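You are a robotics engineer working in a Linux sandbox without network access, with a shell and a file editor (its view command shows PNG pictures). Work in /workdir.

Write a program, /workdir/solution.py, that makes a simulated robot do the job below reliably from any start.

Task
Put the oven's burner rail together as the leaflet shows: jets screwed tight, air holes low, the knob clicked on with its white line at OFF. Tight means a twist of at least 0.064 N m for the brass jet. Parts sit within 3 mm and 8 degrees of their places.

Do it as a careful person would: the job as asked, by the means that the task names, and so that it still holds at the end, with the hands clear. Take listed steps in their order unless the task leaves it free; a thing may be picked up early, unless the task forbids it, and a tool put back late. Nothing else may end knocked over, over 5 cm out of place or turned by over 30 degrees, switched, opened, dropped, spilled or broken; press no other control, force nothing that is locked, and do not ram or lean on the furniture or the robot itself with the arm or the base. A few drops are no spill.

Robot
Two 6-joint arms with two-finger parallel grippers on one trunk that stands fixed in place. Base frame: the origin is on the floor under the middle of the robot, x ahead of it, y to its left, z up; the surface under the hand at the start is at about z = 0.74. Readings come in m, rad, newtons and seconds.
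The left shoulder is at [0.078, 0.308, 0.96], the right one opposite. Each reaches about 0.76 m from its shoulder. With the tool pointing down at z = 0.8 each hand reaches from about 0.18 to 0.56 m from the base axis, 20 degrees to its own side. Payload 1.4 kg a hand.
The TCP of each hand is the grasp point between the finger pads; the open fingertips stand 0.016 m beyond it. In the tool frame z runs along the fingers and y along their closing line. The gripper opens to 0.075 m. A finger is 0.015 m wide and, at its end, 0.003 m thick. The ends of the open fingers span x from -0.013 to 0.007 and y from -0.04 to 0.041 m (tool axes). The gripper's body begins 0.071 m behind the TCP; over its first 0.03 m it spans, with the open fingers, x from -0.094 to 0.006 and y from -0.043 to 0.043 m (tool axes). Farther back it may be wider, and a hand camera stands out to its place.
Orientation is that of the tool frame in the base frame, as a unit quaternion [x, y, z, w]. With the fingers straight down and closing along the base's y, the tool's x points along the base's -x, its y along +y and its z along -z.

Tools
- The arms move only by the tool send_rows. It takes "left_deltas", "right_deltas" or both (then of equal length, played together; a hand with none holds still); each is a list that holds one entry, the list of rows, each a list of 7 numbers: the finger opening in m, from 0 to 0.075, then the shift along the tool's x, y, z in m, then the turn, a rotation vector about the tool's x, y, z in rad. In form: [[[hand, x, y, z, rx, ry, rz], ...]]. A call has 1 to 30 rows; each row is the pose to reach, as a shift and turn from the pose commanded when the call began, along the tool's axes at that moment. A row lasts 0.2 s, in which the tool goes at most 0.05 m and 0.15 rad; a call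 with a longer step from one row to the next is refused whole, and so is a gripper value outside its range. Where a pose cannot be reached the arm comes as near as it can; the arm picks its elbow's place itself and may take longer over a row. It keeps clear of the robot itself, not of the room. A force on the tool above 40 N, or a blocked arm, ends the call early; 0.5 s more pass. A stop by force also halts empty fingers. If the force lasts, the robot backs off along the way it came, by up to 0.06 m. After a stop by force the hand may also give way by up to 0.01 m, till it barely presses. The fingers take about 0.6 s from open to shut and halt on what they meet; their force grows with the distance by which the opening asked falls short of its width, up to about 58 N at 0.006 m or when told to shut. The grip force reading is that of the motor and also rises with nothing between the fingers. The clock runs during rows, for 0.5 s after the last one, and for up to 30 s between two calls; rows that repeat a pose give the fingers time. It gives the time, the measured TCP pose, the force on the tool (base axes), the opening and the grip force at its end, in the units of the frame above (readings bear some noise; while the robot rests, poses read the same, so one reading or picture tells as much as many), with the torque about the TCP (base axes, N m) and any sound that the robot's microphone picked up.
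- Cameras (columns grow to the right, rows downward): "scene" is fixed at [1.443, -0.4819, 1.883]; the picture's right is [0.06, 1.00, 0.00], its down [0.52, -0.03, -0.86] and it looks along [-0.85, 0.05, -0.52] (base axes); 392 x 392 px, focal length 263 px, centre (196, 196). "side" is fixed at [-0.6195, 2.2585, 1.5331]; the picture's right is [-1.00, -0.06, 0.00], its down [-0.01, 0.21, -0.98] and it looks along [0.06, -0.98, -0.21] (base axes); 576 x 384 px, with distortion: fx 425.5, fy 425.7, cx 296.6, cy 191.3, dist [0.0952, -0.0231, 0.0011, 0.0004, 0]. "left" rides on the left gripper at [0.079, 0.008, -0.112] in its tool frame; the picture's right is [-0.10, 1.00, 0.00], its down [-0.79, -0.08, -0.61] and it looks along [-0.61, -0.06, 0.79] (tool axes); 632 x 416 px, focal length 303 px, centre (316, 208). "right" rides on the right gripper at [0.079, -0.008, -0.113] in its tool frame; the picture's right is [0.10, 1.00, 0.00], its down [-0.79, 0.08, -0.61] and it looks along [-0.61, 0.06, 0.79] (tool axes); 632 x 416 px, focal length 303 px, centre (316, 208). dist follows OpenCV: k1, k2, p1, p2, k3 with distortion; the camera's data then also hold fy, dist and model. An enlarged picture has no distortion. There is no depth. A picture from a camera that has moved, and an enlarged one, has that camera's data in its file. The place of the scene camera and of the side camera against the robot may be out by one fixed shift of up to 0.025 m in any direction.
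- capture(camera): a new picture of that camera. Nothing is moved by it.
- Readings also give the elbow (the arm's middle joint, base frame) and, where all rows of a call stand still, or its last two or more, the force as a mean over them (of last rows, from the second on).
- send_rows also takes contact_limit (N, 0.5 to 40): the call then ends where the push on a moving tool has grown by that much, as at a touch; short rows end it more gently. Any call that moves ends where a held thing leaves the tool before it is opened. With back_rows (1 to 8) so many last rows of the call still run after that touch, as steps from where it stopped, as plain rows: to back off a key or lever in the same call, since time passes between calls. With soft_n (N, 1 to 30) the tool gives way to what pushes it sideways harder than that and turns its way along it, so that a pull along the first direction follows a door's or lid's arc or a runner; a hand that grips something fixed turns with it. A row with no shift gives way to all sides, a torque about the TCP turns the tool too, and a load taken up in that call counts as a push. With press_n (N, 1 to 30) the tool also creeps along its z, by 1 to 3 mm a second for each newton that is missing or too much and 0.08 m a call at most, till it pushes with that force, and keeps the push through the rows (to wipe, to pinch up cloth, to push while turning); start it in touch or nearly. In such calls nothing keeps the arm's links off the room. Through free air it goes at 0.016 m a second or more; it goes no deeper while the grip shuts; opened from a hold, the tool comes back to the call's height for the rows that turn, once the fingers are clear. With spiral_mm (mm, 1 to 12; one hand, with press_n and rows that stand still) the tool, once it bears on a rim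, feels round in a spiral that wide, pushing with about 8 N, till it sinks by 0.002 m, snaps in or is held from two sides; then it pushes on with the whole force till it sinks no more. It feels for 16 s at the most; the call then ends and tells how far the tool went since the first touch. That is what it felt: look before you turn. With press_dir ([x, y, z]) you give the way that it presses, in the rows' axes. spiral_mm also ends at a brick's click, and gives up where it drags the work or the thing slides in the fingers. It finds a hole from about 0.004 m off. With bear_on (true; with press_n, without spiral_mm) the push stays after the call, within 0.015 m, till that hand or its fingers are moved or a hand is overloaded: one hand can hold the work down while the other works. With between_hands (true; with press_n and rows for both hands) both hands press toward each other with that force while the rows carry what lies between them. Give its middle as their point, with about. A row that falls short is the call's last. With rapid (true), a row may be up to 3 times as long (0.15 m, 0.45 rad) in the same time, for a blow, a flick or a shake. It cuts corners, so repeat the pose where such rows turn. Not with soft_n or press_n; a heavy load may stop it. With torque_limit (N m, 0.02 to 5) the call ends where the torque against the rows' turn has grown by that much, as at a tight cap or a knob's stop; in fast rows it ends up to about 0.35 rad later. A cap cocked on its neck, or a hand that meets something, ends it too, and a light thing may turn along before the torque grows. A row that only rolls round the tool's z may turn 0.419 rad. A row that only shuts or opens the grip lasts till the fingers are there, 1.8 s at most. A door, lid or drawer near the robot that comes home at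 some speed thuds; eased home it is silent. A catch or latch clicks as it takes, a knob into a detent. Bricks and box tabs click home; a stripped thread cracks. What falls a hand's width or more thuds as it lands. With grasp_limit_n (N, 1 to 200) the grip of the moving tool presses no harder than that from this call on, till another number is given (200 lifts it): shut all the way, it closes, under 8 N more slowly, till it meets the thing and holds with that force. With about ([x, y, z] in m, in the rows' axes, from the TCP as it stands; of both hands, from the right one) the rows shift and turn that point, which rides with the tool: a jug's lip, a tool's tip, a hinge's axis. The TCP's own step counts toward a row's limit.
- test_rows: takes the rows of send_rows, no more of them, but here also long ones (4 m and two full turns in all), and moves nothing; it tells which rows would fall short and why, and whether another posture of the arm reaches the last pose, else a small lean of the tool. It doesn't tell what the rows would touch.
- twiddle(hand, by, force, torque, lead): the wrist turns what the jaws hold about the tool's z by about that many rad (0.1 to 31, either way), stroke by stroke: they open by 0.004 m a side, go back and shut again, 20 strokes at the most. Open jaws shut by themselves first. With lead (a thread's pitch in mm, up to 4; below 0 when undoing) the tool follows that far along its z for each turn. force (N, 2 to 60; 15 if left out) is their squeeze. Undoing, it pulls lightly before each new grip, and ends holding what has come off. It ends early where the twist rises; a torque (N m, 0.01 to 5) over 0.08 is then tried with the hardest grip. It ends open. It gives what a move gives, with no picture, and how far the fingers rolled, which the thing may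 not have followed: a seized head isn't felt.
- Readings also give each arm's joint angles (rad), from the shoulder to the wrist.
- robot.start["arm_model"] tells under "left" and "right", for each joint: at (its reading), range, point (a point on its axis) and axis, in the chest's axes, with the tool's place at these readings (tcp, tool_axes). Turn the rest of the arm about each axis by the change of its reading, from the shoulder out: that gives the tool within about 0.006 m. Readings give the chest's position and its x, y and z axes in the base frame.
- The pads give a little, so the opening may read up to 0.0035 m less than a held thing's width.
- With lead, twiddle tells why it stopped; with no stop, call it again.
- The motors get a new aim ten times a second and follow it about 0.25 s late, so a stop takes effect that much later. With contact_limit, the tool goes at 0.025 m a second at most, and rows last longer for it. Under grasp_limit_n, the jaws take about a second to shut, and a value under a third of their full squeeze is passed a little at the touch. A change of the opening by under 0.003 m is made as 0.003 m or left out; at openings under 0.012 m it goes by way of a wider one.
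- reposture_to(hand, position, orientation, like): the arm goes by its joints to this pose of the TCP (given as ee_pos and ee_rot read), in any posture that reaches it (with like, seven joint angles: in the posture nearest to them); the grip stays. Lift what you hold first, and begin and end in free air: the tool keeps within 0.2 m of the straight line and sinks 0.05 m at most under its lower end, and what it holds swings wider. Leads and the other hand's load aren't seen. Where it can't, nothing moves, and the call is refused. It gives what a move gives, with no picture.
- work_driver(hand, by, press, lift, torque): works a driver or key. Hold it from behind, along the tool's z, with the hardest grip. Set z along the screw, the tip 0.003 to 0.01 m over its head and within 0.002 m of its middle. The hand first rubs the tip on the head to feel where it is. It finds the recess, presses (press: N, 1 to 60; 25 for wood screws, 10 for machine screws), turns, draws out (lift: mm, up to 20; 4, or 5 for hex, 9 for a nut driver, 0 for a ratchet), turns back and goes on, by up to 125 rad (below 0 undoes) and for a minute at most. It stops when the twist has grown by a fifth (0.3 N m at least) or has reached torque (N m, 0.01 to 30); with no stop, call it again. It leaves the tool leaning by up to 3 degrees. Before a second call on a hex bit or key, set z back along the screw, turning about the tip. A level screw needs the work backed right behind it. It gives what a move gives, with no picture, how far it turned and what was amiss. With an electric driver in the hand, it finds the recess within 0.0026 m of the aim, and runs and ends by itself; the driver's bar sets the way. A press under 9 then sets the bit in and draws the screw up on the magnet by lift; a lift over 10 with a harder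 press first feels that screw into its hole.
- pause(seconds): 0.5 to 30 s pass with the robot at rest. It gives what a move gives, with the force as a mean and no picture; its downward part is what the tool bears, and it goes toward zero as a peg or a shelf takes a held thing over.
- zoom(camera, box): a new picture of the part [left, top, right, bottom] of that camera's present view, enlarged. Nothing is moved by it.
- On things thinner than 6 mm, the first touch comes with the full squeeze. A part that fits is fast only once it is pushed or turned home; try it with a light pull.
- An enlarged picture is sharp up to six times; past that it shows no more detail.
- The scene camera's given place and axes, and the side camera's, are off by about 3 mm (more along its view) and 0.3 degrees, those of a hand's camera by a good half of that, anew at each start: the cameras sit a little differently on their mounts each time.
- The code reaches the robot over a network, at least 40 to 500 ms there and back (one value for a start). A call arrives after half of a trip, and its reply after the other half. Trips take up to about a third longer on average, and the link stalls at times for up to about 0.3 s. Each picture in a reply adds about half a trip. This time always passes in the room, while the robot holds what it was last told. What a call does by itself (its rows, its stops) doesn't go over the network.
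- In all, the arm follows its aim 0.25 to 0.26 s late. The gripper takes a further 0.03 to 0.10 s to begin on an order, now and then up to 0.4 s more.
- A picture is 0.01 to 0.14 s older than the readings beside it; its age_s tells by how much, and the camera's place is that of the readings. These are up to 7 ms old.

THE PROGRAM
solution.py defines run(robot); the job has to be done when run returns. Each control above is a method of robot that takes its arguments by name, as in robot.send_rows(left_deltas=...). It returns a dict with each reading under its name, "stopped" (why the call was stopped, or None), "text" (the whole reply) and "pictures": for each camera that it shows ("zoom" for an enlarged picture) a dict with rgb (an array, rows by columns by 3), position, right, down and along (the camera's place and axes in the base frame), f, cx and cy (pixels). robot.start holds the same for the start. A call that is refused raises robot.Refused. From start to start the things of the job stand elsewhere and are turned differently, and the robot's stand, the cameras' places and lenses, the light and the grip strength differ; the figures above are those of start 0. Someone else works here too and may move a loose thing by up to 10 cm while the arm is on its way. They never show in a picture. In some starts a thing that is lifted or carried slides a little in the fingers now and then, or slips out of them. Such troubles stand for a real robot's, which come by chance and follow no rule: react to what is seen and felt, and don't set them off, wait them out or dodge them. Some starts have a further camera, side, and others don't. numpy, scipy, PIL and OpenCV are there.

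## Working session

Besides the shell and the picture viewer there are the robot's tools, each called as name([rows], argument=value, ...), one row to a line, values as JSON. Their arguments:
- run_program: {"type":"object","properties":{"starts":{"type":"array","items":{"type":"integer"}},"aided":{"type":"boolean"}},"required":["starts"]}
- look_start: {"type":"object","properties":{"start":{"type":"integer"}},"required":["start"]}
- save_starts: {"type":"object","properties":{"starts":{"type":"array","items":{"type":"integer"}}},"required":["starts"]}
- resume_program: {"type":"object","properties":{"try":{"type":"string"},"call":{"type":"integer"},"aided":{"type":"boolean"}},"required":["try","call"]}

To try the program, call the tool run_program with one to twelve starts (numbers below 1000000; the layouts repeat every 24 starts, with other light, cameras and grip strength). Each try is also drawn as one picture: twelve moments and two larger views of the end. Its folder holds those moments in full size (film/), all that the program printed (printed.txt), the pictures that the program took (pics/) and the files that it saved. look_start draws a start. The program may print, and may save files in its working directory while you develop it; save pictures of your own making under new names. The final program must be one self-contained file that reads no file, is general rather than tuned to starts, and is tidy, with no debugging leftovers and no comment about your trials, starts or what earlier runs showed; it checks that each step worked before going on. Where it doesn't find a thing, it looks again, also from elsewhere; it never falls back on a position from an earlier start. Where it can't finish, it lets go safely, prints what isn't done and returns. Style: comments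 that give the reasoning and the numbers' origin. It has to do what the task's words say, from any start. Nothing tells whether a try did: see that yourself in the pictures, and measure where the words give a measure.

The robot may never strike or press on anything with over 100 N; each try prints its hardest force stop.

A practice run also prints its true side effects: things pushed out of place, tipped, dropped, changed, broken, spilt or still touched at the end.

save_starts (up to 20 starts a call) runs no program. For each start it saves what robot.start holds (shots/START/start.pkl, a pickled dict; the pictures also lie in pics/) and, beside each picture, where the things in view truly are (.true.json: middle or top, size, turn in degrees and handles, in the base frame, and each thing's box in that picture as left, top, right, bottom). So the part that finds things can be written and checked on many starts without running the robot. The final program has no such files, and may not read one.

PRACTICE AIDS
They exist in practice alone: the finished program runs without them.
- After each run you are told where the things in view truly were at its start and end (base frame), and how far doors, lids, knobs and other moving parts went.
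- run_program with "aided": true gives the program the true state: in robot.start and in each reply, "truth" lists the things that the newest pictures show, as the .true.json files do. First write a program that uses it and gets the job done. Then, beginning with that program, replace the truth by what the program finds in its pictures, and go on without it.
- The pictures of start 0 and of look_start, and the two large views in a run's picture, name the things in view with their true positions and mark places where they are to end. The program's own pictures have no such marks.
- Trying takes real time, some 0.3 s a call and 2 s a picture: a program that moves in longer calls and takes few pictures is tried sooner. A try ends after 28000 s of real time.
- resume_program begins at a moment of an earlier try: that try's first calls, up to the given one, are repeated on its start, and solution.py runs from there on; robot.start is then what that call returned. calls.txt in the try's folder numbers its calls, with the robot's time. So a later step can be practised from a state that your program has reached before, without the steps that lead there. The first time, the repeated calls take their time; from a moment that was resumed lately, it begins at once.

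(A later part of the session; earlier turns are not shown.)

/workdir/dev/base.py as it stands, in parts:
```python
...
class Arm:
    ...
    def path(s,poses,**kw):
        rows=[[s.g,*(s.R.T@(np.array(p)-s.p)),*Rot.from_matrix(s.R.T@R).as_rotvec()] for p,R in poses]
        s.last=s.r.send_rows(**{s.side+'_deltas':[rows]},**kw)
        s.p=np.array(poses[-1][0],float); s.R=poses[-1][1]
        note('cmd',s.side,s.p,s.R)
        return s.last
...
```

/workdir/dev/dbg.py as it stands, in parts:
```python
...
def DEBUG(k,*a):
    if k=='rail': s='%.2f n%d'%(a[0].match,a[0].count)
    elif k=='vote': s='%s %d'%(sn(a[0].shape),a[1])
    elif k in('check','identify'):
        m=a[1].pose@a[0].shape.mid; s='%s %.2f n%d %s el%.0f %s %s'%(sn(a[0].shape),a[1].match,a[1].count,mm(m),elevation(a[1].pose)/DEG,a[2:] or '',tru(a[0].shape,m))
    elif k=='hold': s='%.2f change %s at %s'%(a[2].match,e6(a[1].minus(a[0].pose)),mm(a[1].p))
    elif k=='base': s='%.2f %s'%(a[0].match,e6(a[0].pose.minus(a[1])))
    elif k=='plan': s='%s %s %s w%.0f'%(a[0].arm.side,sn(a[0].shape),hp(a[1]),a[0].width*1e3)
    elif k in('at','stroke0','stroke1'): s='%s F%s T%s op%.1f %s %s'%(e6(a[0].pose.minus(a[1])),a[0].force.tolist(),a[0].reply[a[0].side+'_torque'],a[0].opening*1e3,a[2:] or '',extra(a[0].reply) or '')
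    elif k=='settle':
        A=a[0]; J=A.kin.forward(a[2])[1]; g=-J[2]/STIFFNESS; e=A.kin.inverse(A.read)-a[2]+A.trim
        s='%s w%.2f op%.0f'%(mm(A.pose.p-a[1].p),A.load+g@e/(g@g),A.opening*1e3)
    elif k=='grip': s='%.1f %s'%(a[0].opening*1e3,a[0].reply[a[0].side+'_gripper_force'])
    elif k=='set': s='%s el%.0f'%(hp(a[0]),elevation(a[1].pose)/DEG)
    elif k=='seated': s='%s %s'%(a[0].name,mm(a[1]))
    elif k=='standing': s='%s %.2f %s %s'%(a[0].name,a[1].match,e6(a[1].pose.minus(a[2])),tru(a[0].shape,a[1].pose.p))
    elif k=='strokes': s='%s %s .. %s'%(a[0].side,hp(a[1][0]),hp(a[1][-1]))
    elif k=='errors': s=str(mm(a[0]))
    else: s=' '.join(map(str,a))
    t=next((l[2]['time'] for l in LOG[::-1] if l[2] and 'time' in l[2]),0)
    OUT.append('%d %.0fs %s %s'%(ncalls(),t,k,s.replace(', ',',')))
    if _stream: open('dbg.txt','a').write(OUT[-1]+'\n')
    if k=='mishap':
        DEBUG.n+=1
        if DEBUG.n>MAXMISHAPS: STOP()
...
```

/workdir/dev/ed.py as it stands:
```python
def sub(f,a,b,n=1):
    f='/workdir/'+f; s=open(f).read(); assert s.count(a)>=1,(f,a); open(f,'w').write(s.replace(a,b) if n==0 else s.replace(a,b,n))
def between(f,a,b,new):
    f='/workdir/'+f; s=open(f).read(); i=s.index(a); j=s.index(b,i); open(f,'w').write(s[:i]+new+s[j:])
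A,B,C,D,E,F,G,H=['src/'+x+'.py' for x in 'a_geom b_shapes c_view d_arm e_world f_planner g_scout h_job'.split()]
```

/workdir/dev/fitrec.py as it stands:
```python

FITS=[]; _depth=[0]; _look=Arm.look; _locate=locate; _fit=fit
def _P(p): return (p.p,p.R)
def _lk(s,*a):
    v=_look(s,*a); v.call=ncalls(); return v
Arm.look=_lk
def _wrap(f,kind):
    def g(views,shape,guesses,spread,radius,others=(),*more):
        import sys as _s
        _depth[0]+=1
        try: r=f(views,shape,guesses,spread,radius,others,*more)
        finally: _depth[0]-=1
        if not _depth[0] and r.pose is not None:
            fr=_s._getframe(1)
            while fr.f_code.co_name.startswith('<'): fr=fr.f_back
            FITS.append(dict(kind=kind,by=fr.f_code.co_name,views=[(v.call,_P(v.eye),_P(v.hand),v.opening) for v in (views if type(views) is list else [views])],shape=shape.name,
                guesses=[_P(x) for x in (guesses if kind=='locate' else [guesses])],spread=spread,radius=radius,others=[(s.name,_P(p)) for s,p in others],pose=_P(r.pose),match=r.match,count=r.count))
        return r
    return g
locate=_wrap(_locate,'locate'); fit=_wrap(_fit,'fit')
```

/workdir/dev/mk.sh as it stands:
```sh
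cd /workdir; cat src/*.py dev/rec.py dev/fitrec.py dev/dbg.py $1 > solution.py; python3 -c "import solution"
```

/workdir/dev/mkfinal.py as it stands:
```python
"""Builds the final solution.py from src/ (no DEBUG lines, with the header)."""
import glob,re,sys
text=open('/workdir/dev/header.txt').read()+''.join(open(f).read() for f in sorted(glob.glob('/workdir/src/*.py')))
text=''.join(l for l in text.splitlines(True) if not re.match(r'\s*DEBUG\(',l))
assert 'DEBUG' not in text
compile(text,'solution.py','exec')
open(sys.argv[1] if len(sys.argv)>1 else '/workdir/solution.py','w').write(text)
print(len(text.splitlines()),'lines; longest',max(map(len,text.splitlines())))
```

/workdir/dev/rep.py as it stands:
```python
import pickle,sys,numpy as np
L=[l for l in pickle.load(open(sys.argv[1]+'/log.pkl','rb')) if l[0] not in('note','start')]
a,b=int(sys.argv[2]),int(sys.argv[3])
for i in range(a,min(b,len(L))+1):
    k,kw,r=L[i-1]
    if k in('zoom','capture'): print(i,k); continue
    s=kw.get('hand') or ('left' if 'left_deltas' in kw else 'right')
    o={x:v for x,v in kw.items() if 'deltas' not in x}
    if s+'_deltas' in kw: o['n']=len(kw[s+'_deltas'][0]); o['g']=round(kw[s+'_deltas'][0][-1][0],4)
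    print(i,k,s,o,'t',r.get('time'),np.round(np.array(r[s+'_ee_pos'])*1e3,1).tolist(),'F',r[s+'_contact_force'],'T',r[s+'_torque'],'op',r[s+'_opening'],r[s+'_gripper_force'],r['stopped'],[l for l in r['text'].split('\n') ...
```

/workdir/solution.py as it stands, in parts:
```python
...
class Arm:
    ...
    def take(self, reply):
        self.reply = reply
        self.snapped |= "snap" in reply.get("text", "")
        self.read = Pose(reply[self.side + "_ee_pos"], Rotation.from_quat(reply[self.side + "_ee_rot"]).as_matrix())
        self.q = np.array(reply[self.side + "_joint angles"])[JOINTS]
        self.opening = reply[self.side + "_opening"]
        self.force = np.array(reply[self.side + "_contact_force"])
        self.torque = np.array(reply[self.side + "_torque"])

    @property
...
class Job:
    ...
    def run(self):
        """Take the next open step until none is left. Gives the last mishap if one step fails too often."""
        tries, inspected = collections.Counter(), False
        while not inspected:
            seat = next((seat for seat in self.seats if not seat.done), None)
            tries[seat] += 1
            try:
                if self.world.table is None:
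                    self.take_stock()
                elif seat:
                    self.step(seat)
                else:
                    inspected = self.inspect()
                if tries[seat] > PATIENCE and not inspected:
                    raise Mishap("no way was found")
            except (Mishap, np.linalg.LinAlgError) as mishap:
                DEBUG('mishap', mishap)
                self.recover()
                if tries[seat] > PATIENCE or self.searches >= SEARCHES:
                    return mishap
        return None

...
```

```bash
cd /workdir && cat > /tmp/unused.py <<'EOF'
import ast,sys,re
src=open(sys.argv[1]).read(); t=ast.parse(src)
# unused locals
for f in ast.walk(t):
    if isinstance(f,ast.FunctionDef):
        st={};ld=set()
        for n in ast.walk(f):
            if isinstance(n,ast.Name):
                (st.setdefault(n.id,n.lineno) if isinstance(n.ctx,ast.Store) else ld.add(n.id))
        for a in f.args.args:
            if a.arg not in ld and a.arg!='self': print('arg',f.name,a.arg,f.lineno)
        for k,l in st.items():
            if k not in ld and k!='_': print('local',f.name,k,l)
# unused attributes / globals / functions
attrs_s={};attrs_l=set();names=set()
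for n in ast.walk(t):
    if isinstance(n,ast.Attribute):
        (attrs_s.setdefault(n.attr,n.lineno) if isinstance(n.ctx,ast.Store) else attrs_l.add(n.attr))
    if isinstance(n,ast.Name) and isinstance(n.ctx,ast.Load): names.add(n.id)
for k,l in attrs_s.items():
    if k not in attrs_l: print('attr',k,l)
for n in ast.walk(t):
    if isinstance(n,(ast.FunctionDef,ast.ClassDef)) and n.name not in names|attrs_l and not n.name.startswith('__'): print('def',n.name,n.lineno)
for n in t.body:
    if isinstance(n,ast.Assign):
        for x in ast.walk(n):
            if isinstance(x,ast.Name) and isinstance(x.ctx,ast.Store) and x.id not in names: print('global',x.id)
    if isinstance(n,(ast.Import,ast.ImportFrom)):
        for a in n.names:
            if (a.asname or a.name) not in names: print('import',a.name)
EOF
python3 dev/mkfinal.py /tmp/final.py && python3 /tmp/unused.py /tmp/final.py
```

```text
2049 lines; longest 149
arg edges eye 164
arg edges eye 175
arg edges eye 192
arg edges step 192
attr force 820
attr torque 821
```

```bash
cd /workdir && grep -l "40 N" runs/04[3-7]*/dbg.txt; for f in $(grep -l "40 N" runs/04[3-7]*/dbg.txt); do echo == $f; grep -B7 -A3 "40 N" $f | cut -c1-200; done; sed -n '715,724p' runs/047_start253/calls.txt | cut -c1-400; python3 dev/rep.py runs/047_start253 718 722 | cut -c1-700
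```

```text
runs/045_start202/dbg.txt
runs/045_start207/dbg.txt
runs/047_start253/dbg.txt
== runs/045_start202/dbg.txt
273 690s plan right brje [413.2,132.9,759.8] az88 t45 w18
277 724s rail 0.82 n216
277 724s check brje 0.75 n43 [413.6,145.1,747.3] el-0 (False,) true[419.0,144.0,749.0] y-92 t90
277 724s check smbuhe 0.77 n72 [347.5,154.1,752.8] el89 (False,) true[353.0,154.0,753.0] y132 t0
279 731s settle [4.2,-2.8,-5.0] w0.82 op36
280 731s check brje 0.74 n119 [412.2,144.1,749.3] el0 (True,) true[419.0,144.0,749.0] y-92 t90
280 731s vote brje 2
282 734s mishap stopped in row 6 (right hand): the force on the tool passed its limit at 40 N (the readings are from after the stop); the commanded pose is now the measured one
283 736s plan right brje [412.0,137.1,760.1] az88 t45 w18
286 759s rail 0.83 n216
286 759s check brje 0.74 n43 [412.3,146.2,747.8] el-0 (False,) true[419.0,144.0,749.0] y-92 t90
== runs/045_start207/dbg.txt
366 1003s seated last jet [1.4,0.7,6.1]
369 1013s settle [4.1,1.5,12.3] w-0.33 op17
371 1018s settle [0.5,0.3,-0.5] w-0.89 op17
373 1026s at [3.0,1.8,9.6] [0.6,-0.6,0.3] F[-4.0,-2.8,0.2] T[0.04,-0.02,0.06] op16.9  
376 1028s hold 0.82 change [-0.1,-0.0,0.1] [0.1,-0.1,0.0] at [7.6,-1.4,20.5]
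376 1028s rail 0.78 n380
376 1028s seated last jet [-0.5,0.8,8.6]
379 1034s mishap stopped in row 5 (right hand): the force on the tool passed its limit at 40 N (the readings are from after the stop); the commanded pose is now the measured one
380 1036s set [398.5,-59.2,762.7] az30 t20 el90
383 1047s settle [-0.8,1.0,-0.2] w0.30 op17
384 1047s hold 0.73 change [-0.4,0.0,0.2] [0.1,-4.8,0.0] at [7.2,-1.3,20.7]
== runs/047_start253/dbg.txt
711 2038s rail 0.69 n121
711 2038s check gakn 0.80 n68 [353.2,137.3,752.4] el89 (False,) true[353.0,141.0,753.0] y-176 t0
713 2046s settle [2.1,-0.8,0.1] w-0.14 op30
714 2046s check gakn 0.85 n160 [353.3,138.0,753.0] el89 (True,) true[353.0,141.0,753.0] y-176 t0
714 2046s vote gakn 2
716 2052s settle [-2.6,0.3,0.6] w0.20 op30
718 2058s settle [0.3,1.0,-0.9] w0.32 op30
720 2060s mishap stopped in row 1 (left hand): the force on the tool passed its limit at 40 N (the readings are from after the stop); the commanded pose is now the measured one
724 2071s settle [2.0,-1.1,3.6] w0.12 op11
726 2071s hold 0.82 change [0.8,0.7,0.3] [0.0,0.4,-0.1] at [10.7,0.4,26.0]
726 2071s rail 0.73 n546
715 2051.0 s send_rows
716 2052.2 s pause
717 2056.4 s send_rows
718 2057.6 s pause
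719 2058.7 s send_rows
720 2059.5 s reposture_to
721 2060.9 s send_rows
722 2065.6 s send_rows
723 2069.8 s send_rows
724 2071.0 s pause
718 pause right {'seconds': 0.6} t 2057.6 [279.0, -420.2, 973.4] F [0.2, -0.9, 0.7] T [-0.03, -0.02, -0.04] op 0.0738 0.1 None []
719 send_rows left {'grasp_limit_n': 40, 'n': 1, 'g': 0.0} t 2058.7 [355.6, 141.8, 766.1] F [-0.6, 0.2, 0.7] T [-0.01, -0.01, 0.02] op 0.0117 13.3 stopped in row 1 (left hand): the force on the tool passed its limit at 40 N (the readings are from after the stop); the commanded pose is now the measured one ["left joints allow a turn about the tool's z of: [0.873, -3.316]", 'stops so far: 1, the hardest at 40 N', 'stopped in row 1 (left hand): the force on the tool passed its limit at 40 N (the readings are from after the stop); the commanded pose is now the measured one']
720 reposture_to left {'hand': 'left', 'position': [0.3556, 0.1418, 0.7661], 'like': [0.325, 0.443, 0.0, 2.285, 0.145, 1.005, -1.115], 'orientation': [0.655712205498819, 0.6906968506092744, -0.20590962550725106, 0.224901289995784]} t 2059.5 [355.6, 141.7, 766.1] F [0.0, -0.2, 0.3] T [-0.01, -0.01, -0.01] op 0.0117 7.5 stopped (left hand): the held thing left the tool; the commanded pose is now the measured one ['stops so far: 1, the hardest at 40 N', 'stopped (left hand): the held thing left the tool; the commanded pose is now the measured one']
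721 send_rows left {'n': 4, 'g': 0.0} t 2060.9 [355.4, 141.0, 801.1] F [0.0, 0.4, -3.5] T [-0.01, -0.05, -0.01] op 0.0114 31.3 None ["left joints allow a turn about the tool's z of: [0.873, -3.316]", 'stops so far: 1, the hardest at 40 N']
722 send_rows left {'n': 20, 'g': 0.0} t 2065.6 [526.4, 83.5, 839.7] F [-3.7, 2.5, 0.6] T [-0.08, -0.03, -0.07] op 0.0114 32.2 None ["left joints allow a turn about the tool's z of: [2.618, -1.571]", 'stops so far: 1, the hardest at 40 N']
```

```bash
cd /workdir && cat > /tmp/e.py <<'EOF'
exec(open('/workdir/dev/ed.py').read())
sub(D,'''        self.force = np.array(reply[self.side + "_contact_force"])
        self.torque = np.array(reply[self.side + "_torque"])
''','')
sub(H,'''            except (Mishap, np.linalg.LinAlgError) as mishap:
''','''            except (Mishap, ValueError, IndexError, cv2.error) as mishap:   # a fit may be left without data
''')
EOF
python3 /tmp/e.py && sed -i "s/a\[0\]\.force\.tolist()/a[0].reply[a[0].side+'_contact_force']/" dev/dbg.py && grep -n "\.force\|\.torque" dev/dbg.py dev/rec.py dev/fitrec.py; sh dev/mk.sh && python3 dev/mkfinal.py && python3 /tmp/unused.py solution.py && python3 -c "import solution" && grep -n -i "start [0-9]\|debug\|trial\|earlier run\|open(" solution.py; cp solution.py /tmp/final_048.py; cp -r src /tmp/src_048; ls replay.txt
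```

```text
2047 lines; longest 149
arg edges eye 164
arg edges eye 175
arg edges eye 192
arg edges step 192
ls: cannot access 'replay.txt': No such file or directory
```

run_program(starts=[300,301,302,303,304,305,306,307,308,309,310,311], aided=false)

```text
start 300: the program ran to its end; ended at 2034 s after 750 calls; force stops 0; side effects: none; picture: runs/048_start300/film.png
truly, at the start (base frame, m): burner rail middle [0.491, 0.23, 0.763], turned -94.0 degrees; long mixer tube middle [0.401, 0.489, 0.777], turned -141.0 degrees; large burner head middle [0.509, -0.154, 0.753], turned 4.0 degrees; short mixer tube middle [0.33, 0.151, 0.765], turned 77.0 degrees; small burner head middle [0.385, -0.095, 0.753], turned 31.0 degrees; long mixer tube middle [0.297, 0.396, 0.777], turned 50.0 degrees; large burner head middle [0.311, -0.008, 0.753], turned -93.0 degrees; brass jet middle [0.303, 0.33, 0.749], turned 110.0 degrees; brass jet middle [0.347, 0.095, 0.749], turned 89.0 degrees; brass jet middle [0.346, 0.208, 0.749], turned -151.0 degrees; gas knob middle [0.273, 0.117, 0.753], turned 12.0 degrees; leaflet middle [0.718, 0.149, 0.873], turned -91.0 degrees; grill bar middle [0.365, 0.605, 0.75], turned -90.0 degrees
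truly, at the end (base frame, m): burner rail middle [0.491, 0.23, 0.763], turned -94.0 degrees; long mixer tube middle [0.527, 0.312, 0.815], turned -174.0 degrees; large burner head middle [0.516, 0.143, 0.854], turned 28.0 degrees; short mixer tube middle [0.52, 0.227, 0.803], turned 102.0 degrees; small burner head middle [0.521, 0.228, 0.829], turned 27.0 degrees; long mixer tube middle [0.515, 0.142, 0.815], turned -91.0 degrees; large burner head middle [0.528, 0.312, 0.854], turned 38.0 degrees; brass jet middle [0.527, 0.312, 0.789], turned 74.0 degrees; gas knob middle [0.452, 0.19, 0.783], turned -94.0 degrees; grill bar middle [0.365, 0.605, 0.75], turned -90.0 degrees; grill bar middle [0.365, 0.655, 0.75], turned -90.0 degrees; grill bar middle [0.365, 0.705, 0.75], turned -90.0 degrees; grease cup middle [0.35, 0.8, 0.758], turned -90.0 degrees; coal grate middle [0.561, 0.605, 0.751], turned -90.0 degrees
The burner rail is put together.

start 301: the program ran to its end; ended at 1856 s after 680 calls; force stops 0; side effects: none; picture: runs/048_start301/film.png
truly, at the start (base frame, m): burner rail middle [0.561, 0.132, 0.763], turned -85.0 degrees; long mixer tube middle [0.514, 0.392, 0.777], turned -172.0 degrees; large burner head middle [0.498, -0.112, 0.753], turned 1.0 degrees; short mixer tube middle [0.36, 0.267, 0.765], turned 45.0 degrees; small burner head middle [0.386, 0.078, 0.753], turned -116.0 degrees; long mixer tube middle [0.375, 0.458, 0.777], turned -14.0 degrees; large burner head middle [0.414, -0.053, 0.753], turned -10.0 degrees; brass jet middle [0.406, 0.328, 0.749], turned -1.0 degrees; brass jet middle [0.325, 0.209, 0.749], turned 58.0 degrees; brass jet middle [0.42, 0.238, 0.749], turned -169.0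 degrees; gas knob middle [0.353, 0.141, 0.753], turned -176.0 degrees
truly, at the end (base frame, m): burner rail middle [0.561, 0.132, 0.763], turned -85.0 degrees; long mixer tube middle [0.598, 0.05, 0.815], turned 147.0 degrees; large burner head middle [0.598, 0.05, 0.854], turned 21.0 degrees; short mixer tube middle [0.59, 0.134, 0.803], turned 6.0 degrees; small burner head middle [0.59, 0.134, 0.829], turned -52.0 degrees; long mixer tube middle [0.583, 0.219, 0.815], turned -10.0 degrees; large burner head middle [0.583, 0.219, 0.854], turned 70.0 degrees; brass jet middle [0.591, 0.135, 0.789], turned 64.0 degrees; gas knob middle [0.529, 0.086, 0.783], turned -84.0 degrees; grill bar middle [0.415, 0.605, 0.75], turned -90.0 degrees; grill bar middle [0.415, 0.655, 0.75], turned -90.0 degrees; grill bar middle [0.415, 0.705, 0.75], turned -90.0 degrees; grease cup middle [0.4, 0.8, 0.758], turned -90.0 degrees
The burner rail is put together.

start 302: the program ran to its end; ended at 1963 s after 715 calls; force stops 0; side effects: none; picture: runs/048_start302/film.png
truly, at the start (base frame, m): burner rail middle [0.45, 0.215, 0.763], turned -91.0 degrees; long mixer tube middle [0.397, 0.456, 0.777], turned -22.0 degrees; large burner head middle [0.279, -0.063, 0.753], turned -166.0 degrees; short mixer tube middle [0.34, 0.141, 0.765], turned -93.0 degrees; small burner head middle [0.317, -0.156, 0.753], turned 19.0 degrees; long mixer tube middle [0.225, 0.279, 0.777], turned -70.0 degrees; large burner head middle [0.484, -0.061, 0.753], turned 62.0 degrees; brass jet middle [0.347, 0.393, 0.749], turned -2.0 degrees; brass jet middle [0.302, 0.242, 0.749], turned -7.0 degrees; brass jet middle [0.349, 0.226, 0.749], turned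 -136.0 degrees; gas knob middle [0.247, 0.137, 0.753], turned -61.0 degrees; leaflet middle [0.651, 0.2, 0.873], turned -88.0 degrees
truly, at the end (base frame, m): burner rail middle [0.45, 0.215, 0.763], turned -91.0 degrees; long mixer tube middle [0.481, 0.299, 0.815], turned -54.0 degrees; large burner head middle [0.478, 0.129, 0.854], turned 117.0 degrees; short mixer tube middle [0.48, 0.214, 0.803], turned -66.0 degrees; small burner head middle [0.48, 0.214, 0.829], turned 61.0 degrees; long mixer tube middle [0.478, 0.128, 0.815], turned -3.0 degrees; large burner head middle [0.481, 0.299, 0.854], turned 89.0 degrees; brass jet middle [0.478, 0.129, 0.789], turned -152.0 degrees; brass jet middle [0.48, 0.214, 0.789], turned 102.0 degrees; brass jet middle [0.482, 0.299, 0.789], turned 89.0 degrees; gas knob middle [0.413, 0.173, 0.783], turned -91.0 degrees; grill bar middle [0.315, 0.605, 0.75], turned -90.0 degrees; grill bar middle [0.315, 0.655, 0.75], turned -90.0 degrees; grill bar middle [0.315, 0.705, 0.75], turned -90.0 degrees; grease cup middle [0.3, 0.8, 0.758], turned -90.0 degrees; coal grate middle [0.511, 0.605, 0.751], turned -90.0 degrees
The burner rail is put together.

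start 303: the program ran to its end; ended at 2142 s after 712 calls; force stops 0; side effects: none; picture: runs/048_start303/film.png
truly, at the start (base frame, m): burner rail middle [0.562, 0.027, 0.763], turned -84.0 degrees; long mixer tube middle [0.307, 0.118, 0.777], turned 69.0 degrees; large burner head middle [0.431, -0.128, 0.753], turned -15.0 degrees; short mixer tube middle [0.452, 0.406, 0.765], turned -29.0 degrees; small burner head middle [0.593, -0.198, 0.753], turned 78.0 degrees; long mixer tube middle [0.354, 0.263, 0.777], turned -16.0 degrees; large burner head middle [0.351, -0.003, 0.753], turned -143.0 degrees; brass jet middle [0.506, 0.261, 0.749], turned 56.0 degrees; brass jet middle [0.424, 0.073, 0.749], turned 89.0 degrees; brass jet middle [0.448, -0.006, 0.749], turned -151.0 degrees; gas knob middle [0.342, -0.108, 0.753], turned -37.0 degrees
truly, at the end (base frame, m): burner rail middle [0.562, 0.027, 0.763], turned -84.0 degrees; long mixer tube middle [0.583, 0.114, 0.815], turned 135.0 degrees; large burner head middle [0.583, 0.114, 0.854], turned -10.0 degrees; short mixer tube middle [0.591, 0.029, 0.803], turned -67.0 degrees; small burner head middle [0.592, 0.029, 0.829], turned 98.0 degrees; long mixer tube middle [0.6, -0.055, 0.815], turned -84.0 degrees; large burner head middle [0.6, -0.056, 0.854], turned 132.0 degrees; gas knob middle [0.53, -0.02, 0.783], turned -84.0 degrees; grill bar middle [0.415, 0.505, 0.75], turned -90.0 degrees; grill bar middle [0.415, 0.555, 0.75], turned -90.0 degrees; grill bar middle [0.415, 0.605, 0.75], turned -90.0 degrees; grease cup middle [0.4, 0.7, 0.758], turned -90.0 degrees; grease gutter middle [0.335, 0.8, 0.748], turned -90.0 degrees; coal grate middle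 [0.611, 0.505, 0.751], turned -90.0 degrees
The burner rail is put together.

start 304: the program ran to its end; ended at 1876 s after 720 calls; force stops 0; side effects: none; picture: runs/048_start304/film.png
truly, at the start (base frame, m): burner rail middle [0.598, 0.145, 0.763], turned -91.0 degrees; long mixer tube middle [0.536, 0.427, 0.777], turned -12.0 degrees; large burner head middle [0.423, -0.071, 0.753], turned 120.0 degrees; short mixer tube middle [0.481, 0.379, 0.765], turned 78.0 degrees; small burner head middle [0.486, 0.287, 0.753], turned -84.0 degrees; long mixer tube middle [0.598, 0.354, 0.777], turned 175.0 degrees; large burner head middle [0.633, -0.064, 0.753], turned 96.0 degrees; brass jet middle [0.44, 0.459, 0.749], turned 66.0 degrees; brass jet middle [0.471, 0.214, 0.749], turned 18.0 degrees; brass jet middle [0.406, 0.246, 0.749], turned 179.0 degrees; gas knob middle [0.427, 0.066, 0.753], turned -156.0 degrees; grill bar middle [0.465, 0.605, 0.75], turned -90.0 degrees; grill bar middle [0.465, 0.655, 0.75], turned -90.0 degrees; grill bar middle [0.465, 0.705, 0.75], turned -90.0 degrees; grease cup middle [0.45, 0.8, 0.758], turned -90.0 degrees
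truly, at the end (base frame, m): burner rail middle [0.597, 0.145, 0.763], turned -91.0 degrees; long mixer tube middle [0.629, 0.229, 0.815], turned -30.0 degrees; large burner head middle [0.628, 0.229, 0.854], turned 178.0 degrees; short mixer tube middle [0.627, 0.144, 0.803], turned 48.0 degrees; small burner head middle [0.627, 0.144, 0.829], turned -86.0 degrees; long mixer tube middle [0.625, 0.059, 0.815], turned 155.0 degrees; large burner head middle [0.625, 0.059, 0.854], turned 169.0 degrees; brass jet middle [0.626, 0.059, 0.789], turned 137.0 degrees; gas knob middle [0.561, 0.103, 0.783], turned -91.0 degrees; grill bar middle [0.465, 0.605, 0.75], turned -90.0 degrees; grill bar middle [0.465, 0.655, 0.75], turned -90.0 degrees; grill bar middle [0.465, 0.705, 0.75], turned -90.0 degrees; grease cup middle [0.45, 0.8, 0.758], turned -90.0 degrees
The burner rail is put together.

start 305: the program ran to its end; ended at 1977 s after 711 calls; force stops 0; side effects: none; picture: runs/048_start305/film.png
truly, at the start (base frame, m): burner rail middle [0.609, 0.179, 0.763], turned -98.0 degrees; long mixer tube middle [0.683, 0.426, 0.777], turned 93.0 degrees; large burner head middle [0.453, -0.046, 0.753], turned -54.0 degrees; short mixer tube middle [0.558, 0.396, 0.765], turned -96.0 degrees; small burner head middle [0.377, 0.09, 0.753], turned 155.0 degrees; long mixer tube middle [0.443, 0.506, 0.777], turned 94.0 degrees; large burner head middle [0.598, -0.075, 0.753], turned 38.0 degrees; brass jet middle [0.415, 0.216, 0.749], turned -130.0 degrees; brass jet middle [0.472, 0.229, 0.749], turned 9.0 degrees; brass jet middle [0.489, 0.024, 0.751], turned -120.0 degrees; gas knob middle [0.49, 0.142, 0.753], turned 174.0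 degrees
truly, at the end (base frame, m): burner rail middle [0.609, 0.179, 0.763], turned -98.0 degrees; long mixer tube middle [0.627, 0.09, 0.815], turned 54.0 degrees; large burner head middle [0.627, 0.09, 0.854], turned -32.0 degrees; short mixer tube middle [0.638, 0.175, 0.803], turned -120.0 degrees; small burner head middle [0.637, 0.175, 0.829], turned -168.0 degrees; long mixer tube middle [0.649, 0.259, 0.815], turned 56.0 degrees; large burner head middle [0.649, 0.259, 0.854], turned 75.0 degrees; gas knob middle [0.568, 0.141, 0.783], turned -97.0 degrees; grill bar middle [0.465, 0.605, 0.75], turned -90.0 degrees; grill bar middle [0.465, 0.655, 0.75], turned -90.0 degrees; grill bar middle [0.465, 0.705, 0.75], turned -90.0 degrees; grease cup middle [0.45, 0.8, 0.758], turned -90.0 degrees
The burner rail is put together.

start 306: the program ran to its end; ended at 2092 s after 748 calls; force stops 1, the hardest at 40 N; side effects: none; picture: runs/048_start306/film.png
truly, at the start (base frame, m): burner rail middle [0.501, 0.023, 0.763], turned -96.0 degrees; long mixer tube middle [0.367, 0.266, 0.777], turned 160.0 degrees; large burner head middle [0.369, 0.088, 0.753], turned 104.0 degrees; short mixer tube middle [0.333, 0.158, 0.765], turned -8.0 degrees; small burner head middle [0.378, -0.299, 0.753], turned 170.0 degrees; long mixer tube middle [0.355, 0.337, 0.777], turned 144.0 degrees; large burner head middle [0.302, -0.2, 0.753], turned -172.0 degrees; brass jet middle [0.29, 0.17, 0.749], turned -40.0 degrees; brass jet middle [0.276, 0.047, 0.749], turned -39.0 degrees; brass jet middle [0.383, -0.034, 0.749], turned -59.0 degrees; gas knob middle [0.308, -0.024, 0.753], turned 66.0 degrees
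truly, at the end (base frame, m): burner rail middle [0.501, 0.023, 0.763], turned -96.0 degrees; long mixer tube middle [0.54, 0.105, 0.815], turned 153.0 degrees; large burner head middle [0.539, 0.105, 0.854], turned 127.0 degrees; short mixer tube middle [0.531, 0.02, 0.803], turned 43.0 degrees; small burner head middle [0.532, 0.02, 0.829], turned 148.0 degrees; long mixer tube middle [0.521, -0.065, 0.815], turned 167.0 degrees; large burner head middle [0.521, -0.065, 0.854], turned 91.0 degrees; brass jet middle [0.522, -0.065, 0.789], turned -103.0 degrees; brass jet middle [0.54, 0.104, 0.789], turned 129.0 degrees; brass jet middle [0.531, 0.02, 0.789], turned -111.0 degrees; gas knob middle [0.461, -0.015, 0.783], turned -96.0 degrees; grill bar middle [0.365, 0.505, 0.75], turned -90.0 degrees; grill bar middle [0.365, 0.455, 0.75], turned -90.0 degrees; grill bar middle [0.365, 0.555, 0.75], turned -90.0 degrees; grease cup middle [0.35, 0.65, 0.758], turned -90.0 degrees; grease gutter middle [0.285, 0.75, 0.748], turned -90.0 degrees
The burner rail is put together.

start 307: the program ran to its end; ended at 2173 s after 733 calls; force stops 0; side effects: none; picture: runs/048_start307/film.png
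truly, at the start (base frame, m): burner rail middle [0.54, 0.251, 0.763], turned -82.0 degrees; long mixer tube middle [0.402, 0.507, 0.777], turned 33.0 degrees; large burner head middle [0.33, 0.333, 0.753], turned 162.0 degrees; short mixer tube middle [0.583, 0.462, 0.765], turned 56.0 degrees; small burner head middle [0.388, 0.065, 0.753], turned 68.0 degrees; long mixer tube middle [0.426, 0.457, 0.777], turned 158.0 degrees; large burner head middle [0.58, -0.025, 0.753], turned 113.0 degrees; brass jet middle [0.426, 0.278, 0.749], turned 52.0 degrees; brass jet middle [0.34, 0.25, 0.749], turned 126.0 degrees; brass jet middle [0.383, 0.197, 0.749], turned 175.0 degrees; gas knob middle [0.349, 0.152, 0.753], turned 83.0 degrees
truly, at the end (base frame, m): burner rail middle [0.54, 0.251, 0.763], turned -82.0 degrees; long mixer tube middle [0.558, 0.339, 0.815], turned -36.0 degrees; large burner head middle [0.558, 0.339, 0.854], turned -116.0 degrees; short mixer tube middle [0.569, 0.254, 0.803], turned 33.0 degrees; small burner head middle [0.57, 0.254, 0.829], turned 62.0 degrees; long mixer tube middle [0.581, 0.17, 0.815], turned 122.0 degrees; large burner head middle [0.58, 0.17, 0.854], turned 137.0 degrees; brass jet middle [0.57, 0.254, 0.789], turned 129.0 degrees; brass jet middle [0.581, 0.17, 0.789], turned 39.0 degrees; brass jet middle [0.558, 0.339, 0.789], turned 43.0 degrees; gas knob middle [0.51, 0.203, 0.783], turned -82.0 degrees; grill bar middle [0.415, 0.655, 0.75], turned -90.0 degrees; grill bar middle [0.415, 0.705, 0.75], turned -90.0 degrees
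The burner rail is put together.

start 308: the program ran to its end; ended at 1721 s after 636 calls; force stops 0; side effects: none; picture: runs/048_start308/film.png
truly, at the start (base frame, m): burner rail middle [0.544, 0.191, 0.763], turned -100.0 degrees; long mixer tube middle [0.311, 0.154, 0.777], turned 64.0 degrees; large burner head middle [0.383, 0.078, 0.753], turned -161.0 degrees; short mixer tube middle [0.344, 0.309, 0.765], turned -25.0 degrees; small burner head middle [0.325, -0.07, 0.753], turned 80.0 degrees; long mixer tube middle [0.527, 0.453, 0.777], turned 28.0 degrees; large burner head middle [0.463, -0.026, 0.753], turned -131.0 degrees; brass jet middle [0.409, 0.361, 0.749], turned -82.0 degrees; brass jet middle [0.475, 0.374, 0.749], turned -120.0 degrees; brass jet middle [0.428, 0.218, 0.749], turned 78.0 degrees; gas knob middle [0.402, 0.164, 0.753], turned 159.0 degrees
truly, at the end (base frame, m): burner rail middle [0.544, 0.191, 0.763], turned -100.0 degrees; long mixer tube middle [0.558, 0.101, 0.815], turned 9.0 degrees; large burner head middle [0.589, 0.268, 0.854], turned -142.0 degrees; short mixer tube middle [0.573, 0.185, 0.803], turned 37.0 degrees; small burner head middle [0.574, 0.186, 0.829], turned -172.0 degrees; long mixer tube middle [0.589, 0.268, 0.815], turned 3.0 degrees; large burner head middle [0.559, 0.101, 0.854], turned -112.0 degrees; brass jet middle [0.589, 0.268, 0.789], turned 141.0 degrees; gas knob middle [0.501, 0.155, 0.783], turned -100.0 degrees; grill bar middle [0.415, 0.655, 0.75], turned -90.0 degrees; grill bar middle [0.415, 0.705, 0.75], turned -90.0 degrees; grill bar middle [0.415, 0.755, 0.75], turned -90.0 degrees
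The burner rail is put together.

start 309: the program ran to its end; ended at 1883 s after 688 calls; force stops 0; side effects: none; picture: runs/048_start309/film.png
truly, at the start (base frame, m): burner rail middle [0.507, 0.074, 0.763], turned 95.0 degrees; long mixer tube middle [0.404, 0.341, 0.777], turned 128.0 degrees; large burner head middle [0.369, -0.081, 0.753], turned 116.0 degrees; short mixer tube middle [0.333, 0.341, 0.765], turned 87.0 degrees; small burner head middle [0.572, -0.146, 0.753], turned 61.0 degrees; long mixer tube middle [0.311, 0.29, 0.777], turned -19.0 degrees; large burner head middle [0.308, 0.062, 0.753], turned 140.0 degrees; brass jet middle [0.502, 0.256, 0.749], turned 92.0 degrees; brass jet middle [0.366, 0.159, 0.749], turned -154.0 degrees; brass jet middle [0.401, 0.081, 0.749], turned -39.0 degrees; gas knob middle [0.292, -0.023, 0.753], turned 47.0 degrees; leaflet middle [0.71, 0.113, 0.873], turned -89.0 degrees; grill bar middle [0.365, 0.505, 0.75], turned -90.0 degrees
truly, at the end (base frame, m): burner rail middle [0.507, 0.074, 0.763], turned 95.0 degrees; long mixer tube middle [0.485, -0.014, 0.815], turned 87.0 degrees; large burner head middle [0.485, -0.014, 0.854], turned 105.0 degrees; short mixer tube middle [0.477, 0.071, 0.803], turned 30.0 degrees; small burner head middle [0.477, 0.072, 0.829], turned 111.0 degrees; long mixer tube middle [0.469, 0.156, 0.815], turned 60.0 degrees; large burner head middle [0.468, 0.157, 0.854], turned -111.0 degrees; brass jet middle [0.484, -0.013, 0.789], turned 113.0 degrees; gas knob middle [0.539, 0.12, 0.783], turned 95.0 degrees; grill bar middle [0.365, 0.505, 0.75], turned -90.0 degrees; grill bar middle [0.365, 0.555, 0.75], turned -90.0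 degrees; grill bar middle [0.365, 0.605, 0.75], turned -90.0 degrees; grease cup middle [0.35, 0.7, 0.758], turned -90.0 degrees; grease gutter middle [0.285, 0.8, 0.748], turned -90.0 degrees; coal grate middle [0.561, 0.505, 0.751], turned -90.0 degrees
truly, parts that move: mailer tuck flap turns from 90 (shut) to 0 (open) degrees: -0 at the start, -0 to -0 on the way, -0 at the end
The burner rail is put together.

start 310: the program ran to its end; ended at 1925 s after 736 calls; force stops 0; side effects: none; picture: runs/048_start310/film.png
truly, at the start (base frame, m): burner rail middle [0.549, 0.167, 0.763], turned -87.0 degrees; long mixer tube middle [0.378, 0.473, 0.777], turned 163.0 degrees; large burner head middle [0.571, -0.085, 0.753], turned 50.0 degrees; short mixer tube middle [0.405, 0.338, 0.765], turned 57.0 degrees; small burner head middle [0.381, -0.138, 0.753], turned -119.0 degrees; long mixer tube middle [0.434, 0.22, 0.777], turned -95.0 degrees; large burner head middle [0.422, -0.021, 0.753], turned 158.0 degrees; brass jet middle [0.35, 0.136, 0.749], turned 169.0 degrees; brass jet middle [0.446, 0.162, 0.749], turned 20.0 degrees; brass jet middle [0.399, 0.176, 0.749], turned 100.0 degrees; gas knob middle [0.418, 0.077, 0.753], turned -172.0 degrees; grill bar middle [0.415, 0.555, 0.75], turned -90.0 degrees; grill bar middle [0.415, 0.605, 0.75], turned -90.0 degrees; grill bar middle [0.415, 0.655, 0.75], turned -90.0 degrees; grease cup middle [0.4, 0.75, 0.758], turned -90.0 degrees; grease gutter middle [0.335, 0.85, 0.748], turned -90.0 degrees
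truly, at the end (base frame, m): burner rail middle [0.549, 0.167, 0.763], turned -87.0 degrees; long mixer tube middle [0.583, 0.084, 0.815], turned 107.0 degrees; large burner head middle [0.583, 0.084, 0.854], turned 52.0 degrees; short mixer tube middle [0.578, 0.168, 0.803], turned 47.0 degrees; small burner head middle [0.579, 0.168, 0.829], turned -55.0 degrees; long mixer tube middle [0.573, 0.254, 0.815], turned -91.0 degrees; large burner head middle [0.573, 0.254, 0.854], turned -118.0 degrees; gas knob middle [0.515, 0.122, 0.783], turned -86.0 degrees; grill bar middle [0.415, 0.555, 0.75], turned -90.0 degrees; grill bar middle [0.415, 0.605, 0.75], turned -90.0 degrees; grill bar middle [0.415, 0.655, 0.75], turned -90.0 degrees; grease cup middle [0.4, 0.75, 0.758], turned -90.0 degrees; grease gutter middle [0.335, 0.85, 0.748], turned -90.0 degrees
The burner rail is put together.

start 311: the program ran to its end; ended at 1791 s after 714 calls; force stops 0; side effects: none; picture: runs/048_start311/film.png
truly, at the start (base frame, m): burner rail middle [0.488, 0.224, 0.763], turned -73.0 degrees; long mixer tube middle [0.58, 0.436, 0.777], turned 61.0 degrees; large burner head middle [0.296, 0.019, 0.753], turned -82.0 degrees; short mixer tube middle [0.38, 0.492, 0.765], turned -130.0 degrees; small burner head middle [0.303, -0.071, 0.753], turned -146.0 degrees; long mixer tube middle [0.276, 0.352, 0.777], turned 40.0 degrees; large burner head middle [0.521, -0.021, 0.753], turned 7.0 degrees; brass jet middle [0.338, 0.33, 0.749], turned -139.0 degrees; brass jet middle [0.304, 0.24, 0.749], turned -20.0 degrees; brass jet middle [0.349, 0.282, 0.749], turned 150.0 degrees; gas knob middle [0.304, 0.105, 0.753], turned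 -3.0 degrees; leaflet middle [0.713, 0.203, 0.873], turned -91.0 degrees
truly, at the end (base frame, m): burner rail middle [0.487, 0.224, 0.763], turned -73.0 degrees; long mixer tube middle [0.491, 0.314, 0.815], turned 45.0 degrees; large burner head middle [0.54, 0.151, 0.854], turned 65.0 degrees; short mixer tube middle [0.515, 0.233, 0.803], turned -159.0 degrees; small burner head middle [0.516, 0.233, 0.829], turned -38.0 degrees; long mixer tube middle [0.541, 0.151, 0.815], turned -76.0 degrees; large burner head middle [0.491, 0.314, 0.854], turned 38.0 degrees; brass jet middle [0.492, 0.314, 0.789], turned 156.0 degrees; gas knob middle [0.465, 0.173, 0.783], turned -73.0 degrees; grill bar middle [0.365, 0.655, 0.75], turned -90.0 degrees; grill bar middle [0.365, 0.705, 0.75], turned -90.0 degrees; grill bar middle [0.365, 0.755, 0.75], turned -90.0 degrees; grease cup middle [0.35, 0.85, 0.758], turned -90.0 degrees; coal grate middle [0.561, 0.655, 0.751], turned -90.0 degrees
The burner rail is put together.
```

View /workdir/runs/048_start306/film.png

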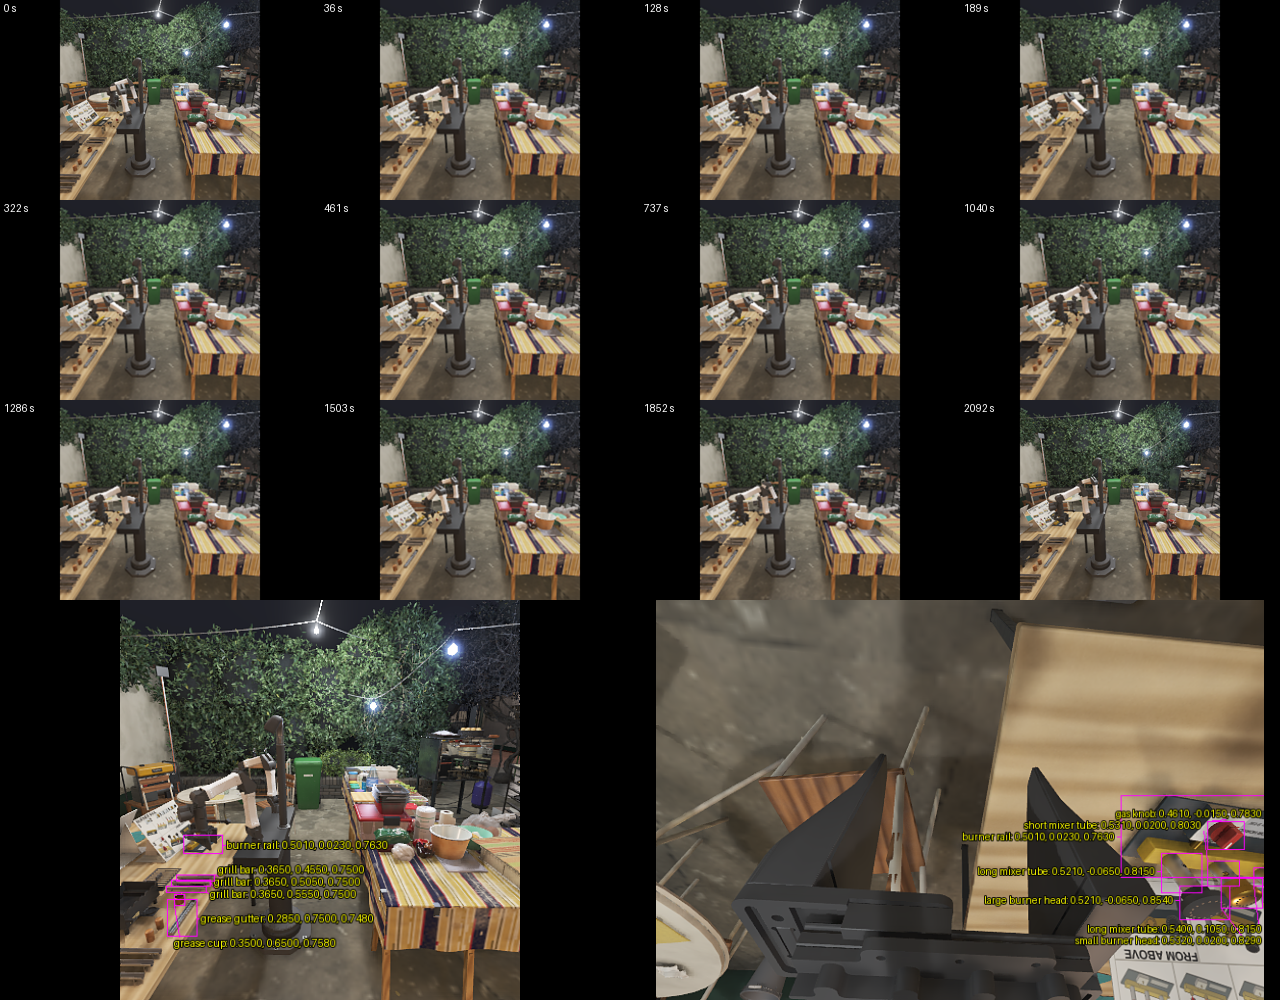

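```bash
cd /workdir; ls runs/048_start306 runs/048_start306/film; ls runs/048_start306/pics | tail -12; cat runs/048_start306/printed.txt; head -5 runs/048_start306/calls.txt; grep -c . runs/048_start3*/calls.txt; grep -n "reposture" runs/048_start3*/calls.txt | awk -F: '{print $1}' | uniq -c
```

```text
runs/048_start306:
calls.txt
film
film.png
pics
printed.txt
solution.py

runs/048_start306/film:
00_0s.png
01_36s.png
02_128s.png
03_189s.png
04_322s.png
05_461s.png
06_737s.png
07_1040s.png
08_1286s.png
09_1503s.png
10_1852s.png
11_2092s.png
798_left.json
798_left.png
799_zoom.json
799_zoom.png
803_right.json
803_right.png
804_zoom.json
804_zoom.png
807_right.json
807_right.png
808_zoom.json
808_zoom.png
The burner rail is put together.
1 3.3 s send_rows
2 6.8 s send_rows
3 8.1 s pause
4 8.2 s capture
5 9.3 s zoom
runs/048_start300/calls.txt:750
runs/048_start301/calls.txt:680
runs/048_start302/calls.txt:715
runs/048_start303/calls.txt:712
runs/048_start304/calls.txt:720
runs/048_start305/calls.txt:711
runs/048_start306/calls.txt:748
runs/048_start307/calls.txt:733
runs/048_start308/calls.txt:636
runs/048_start309/calls.txt:688
runs/048_start310/calls.txt:736
runs/048_start311/calls.txt:714
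      6 runs/048_start300/calls.txt
      6 runs/048_start301/calls.txt
      6 runs/048_start302/calls.txt
      6 runs/048_start303/calls.txt
      7 runs/048_start304/calls.txt
      6 runs/048_start305/calls.txt
      7 runs/048_start306/calls.txt
      6 runs/048_start307/calls.txt
      6 runs/048_start308/calls.txt
      6 runs/048_start309/calls.txt
      6 runs/048_start310/calls.txt
      8 runs/048_start311/calls.txt
```

```bash
cd /workdir && cat > dev/ends.py <<'EOF'
"""Montage of the last zoom pictures (final inspection) of some tries."""
import sys,glob,os
from PIL import Image,ImageDraw
out,n=sys.argv[1],int(sys.argv[2]); runs=sys.argv[3:]
W,H=420,276
M=Image.new('RGB',(W*n,H*len(runs)))
for r,run in enumerate(runs):
    z=sorted(glob.glob(run+'/pics/*_zoom.png'),key=lambda f:int(os.path.basename(f).split('_')[0]))[-n:]
    for c,f in enumerate(z):
        im=Image.open(f).convert('RGB').resize((W,H)); ImageDraw.Draw(im).text((3,3),run[-3:]+' '+os.path.basename(f),fill=(0,255,0)); M.paste(im,(c*W,r*H))
M.save(out)
EOF
python3 dev/ends.py /tmp/e1.png 4 runs/048_start30[0-3]; ls runs/048_start300/pics | wc -l; ls runs/048_start300/pics | head -5
```

```text
402
000_left.json
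000_left.png
000_right.json
000_right.png
000_scene.json
```

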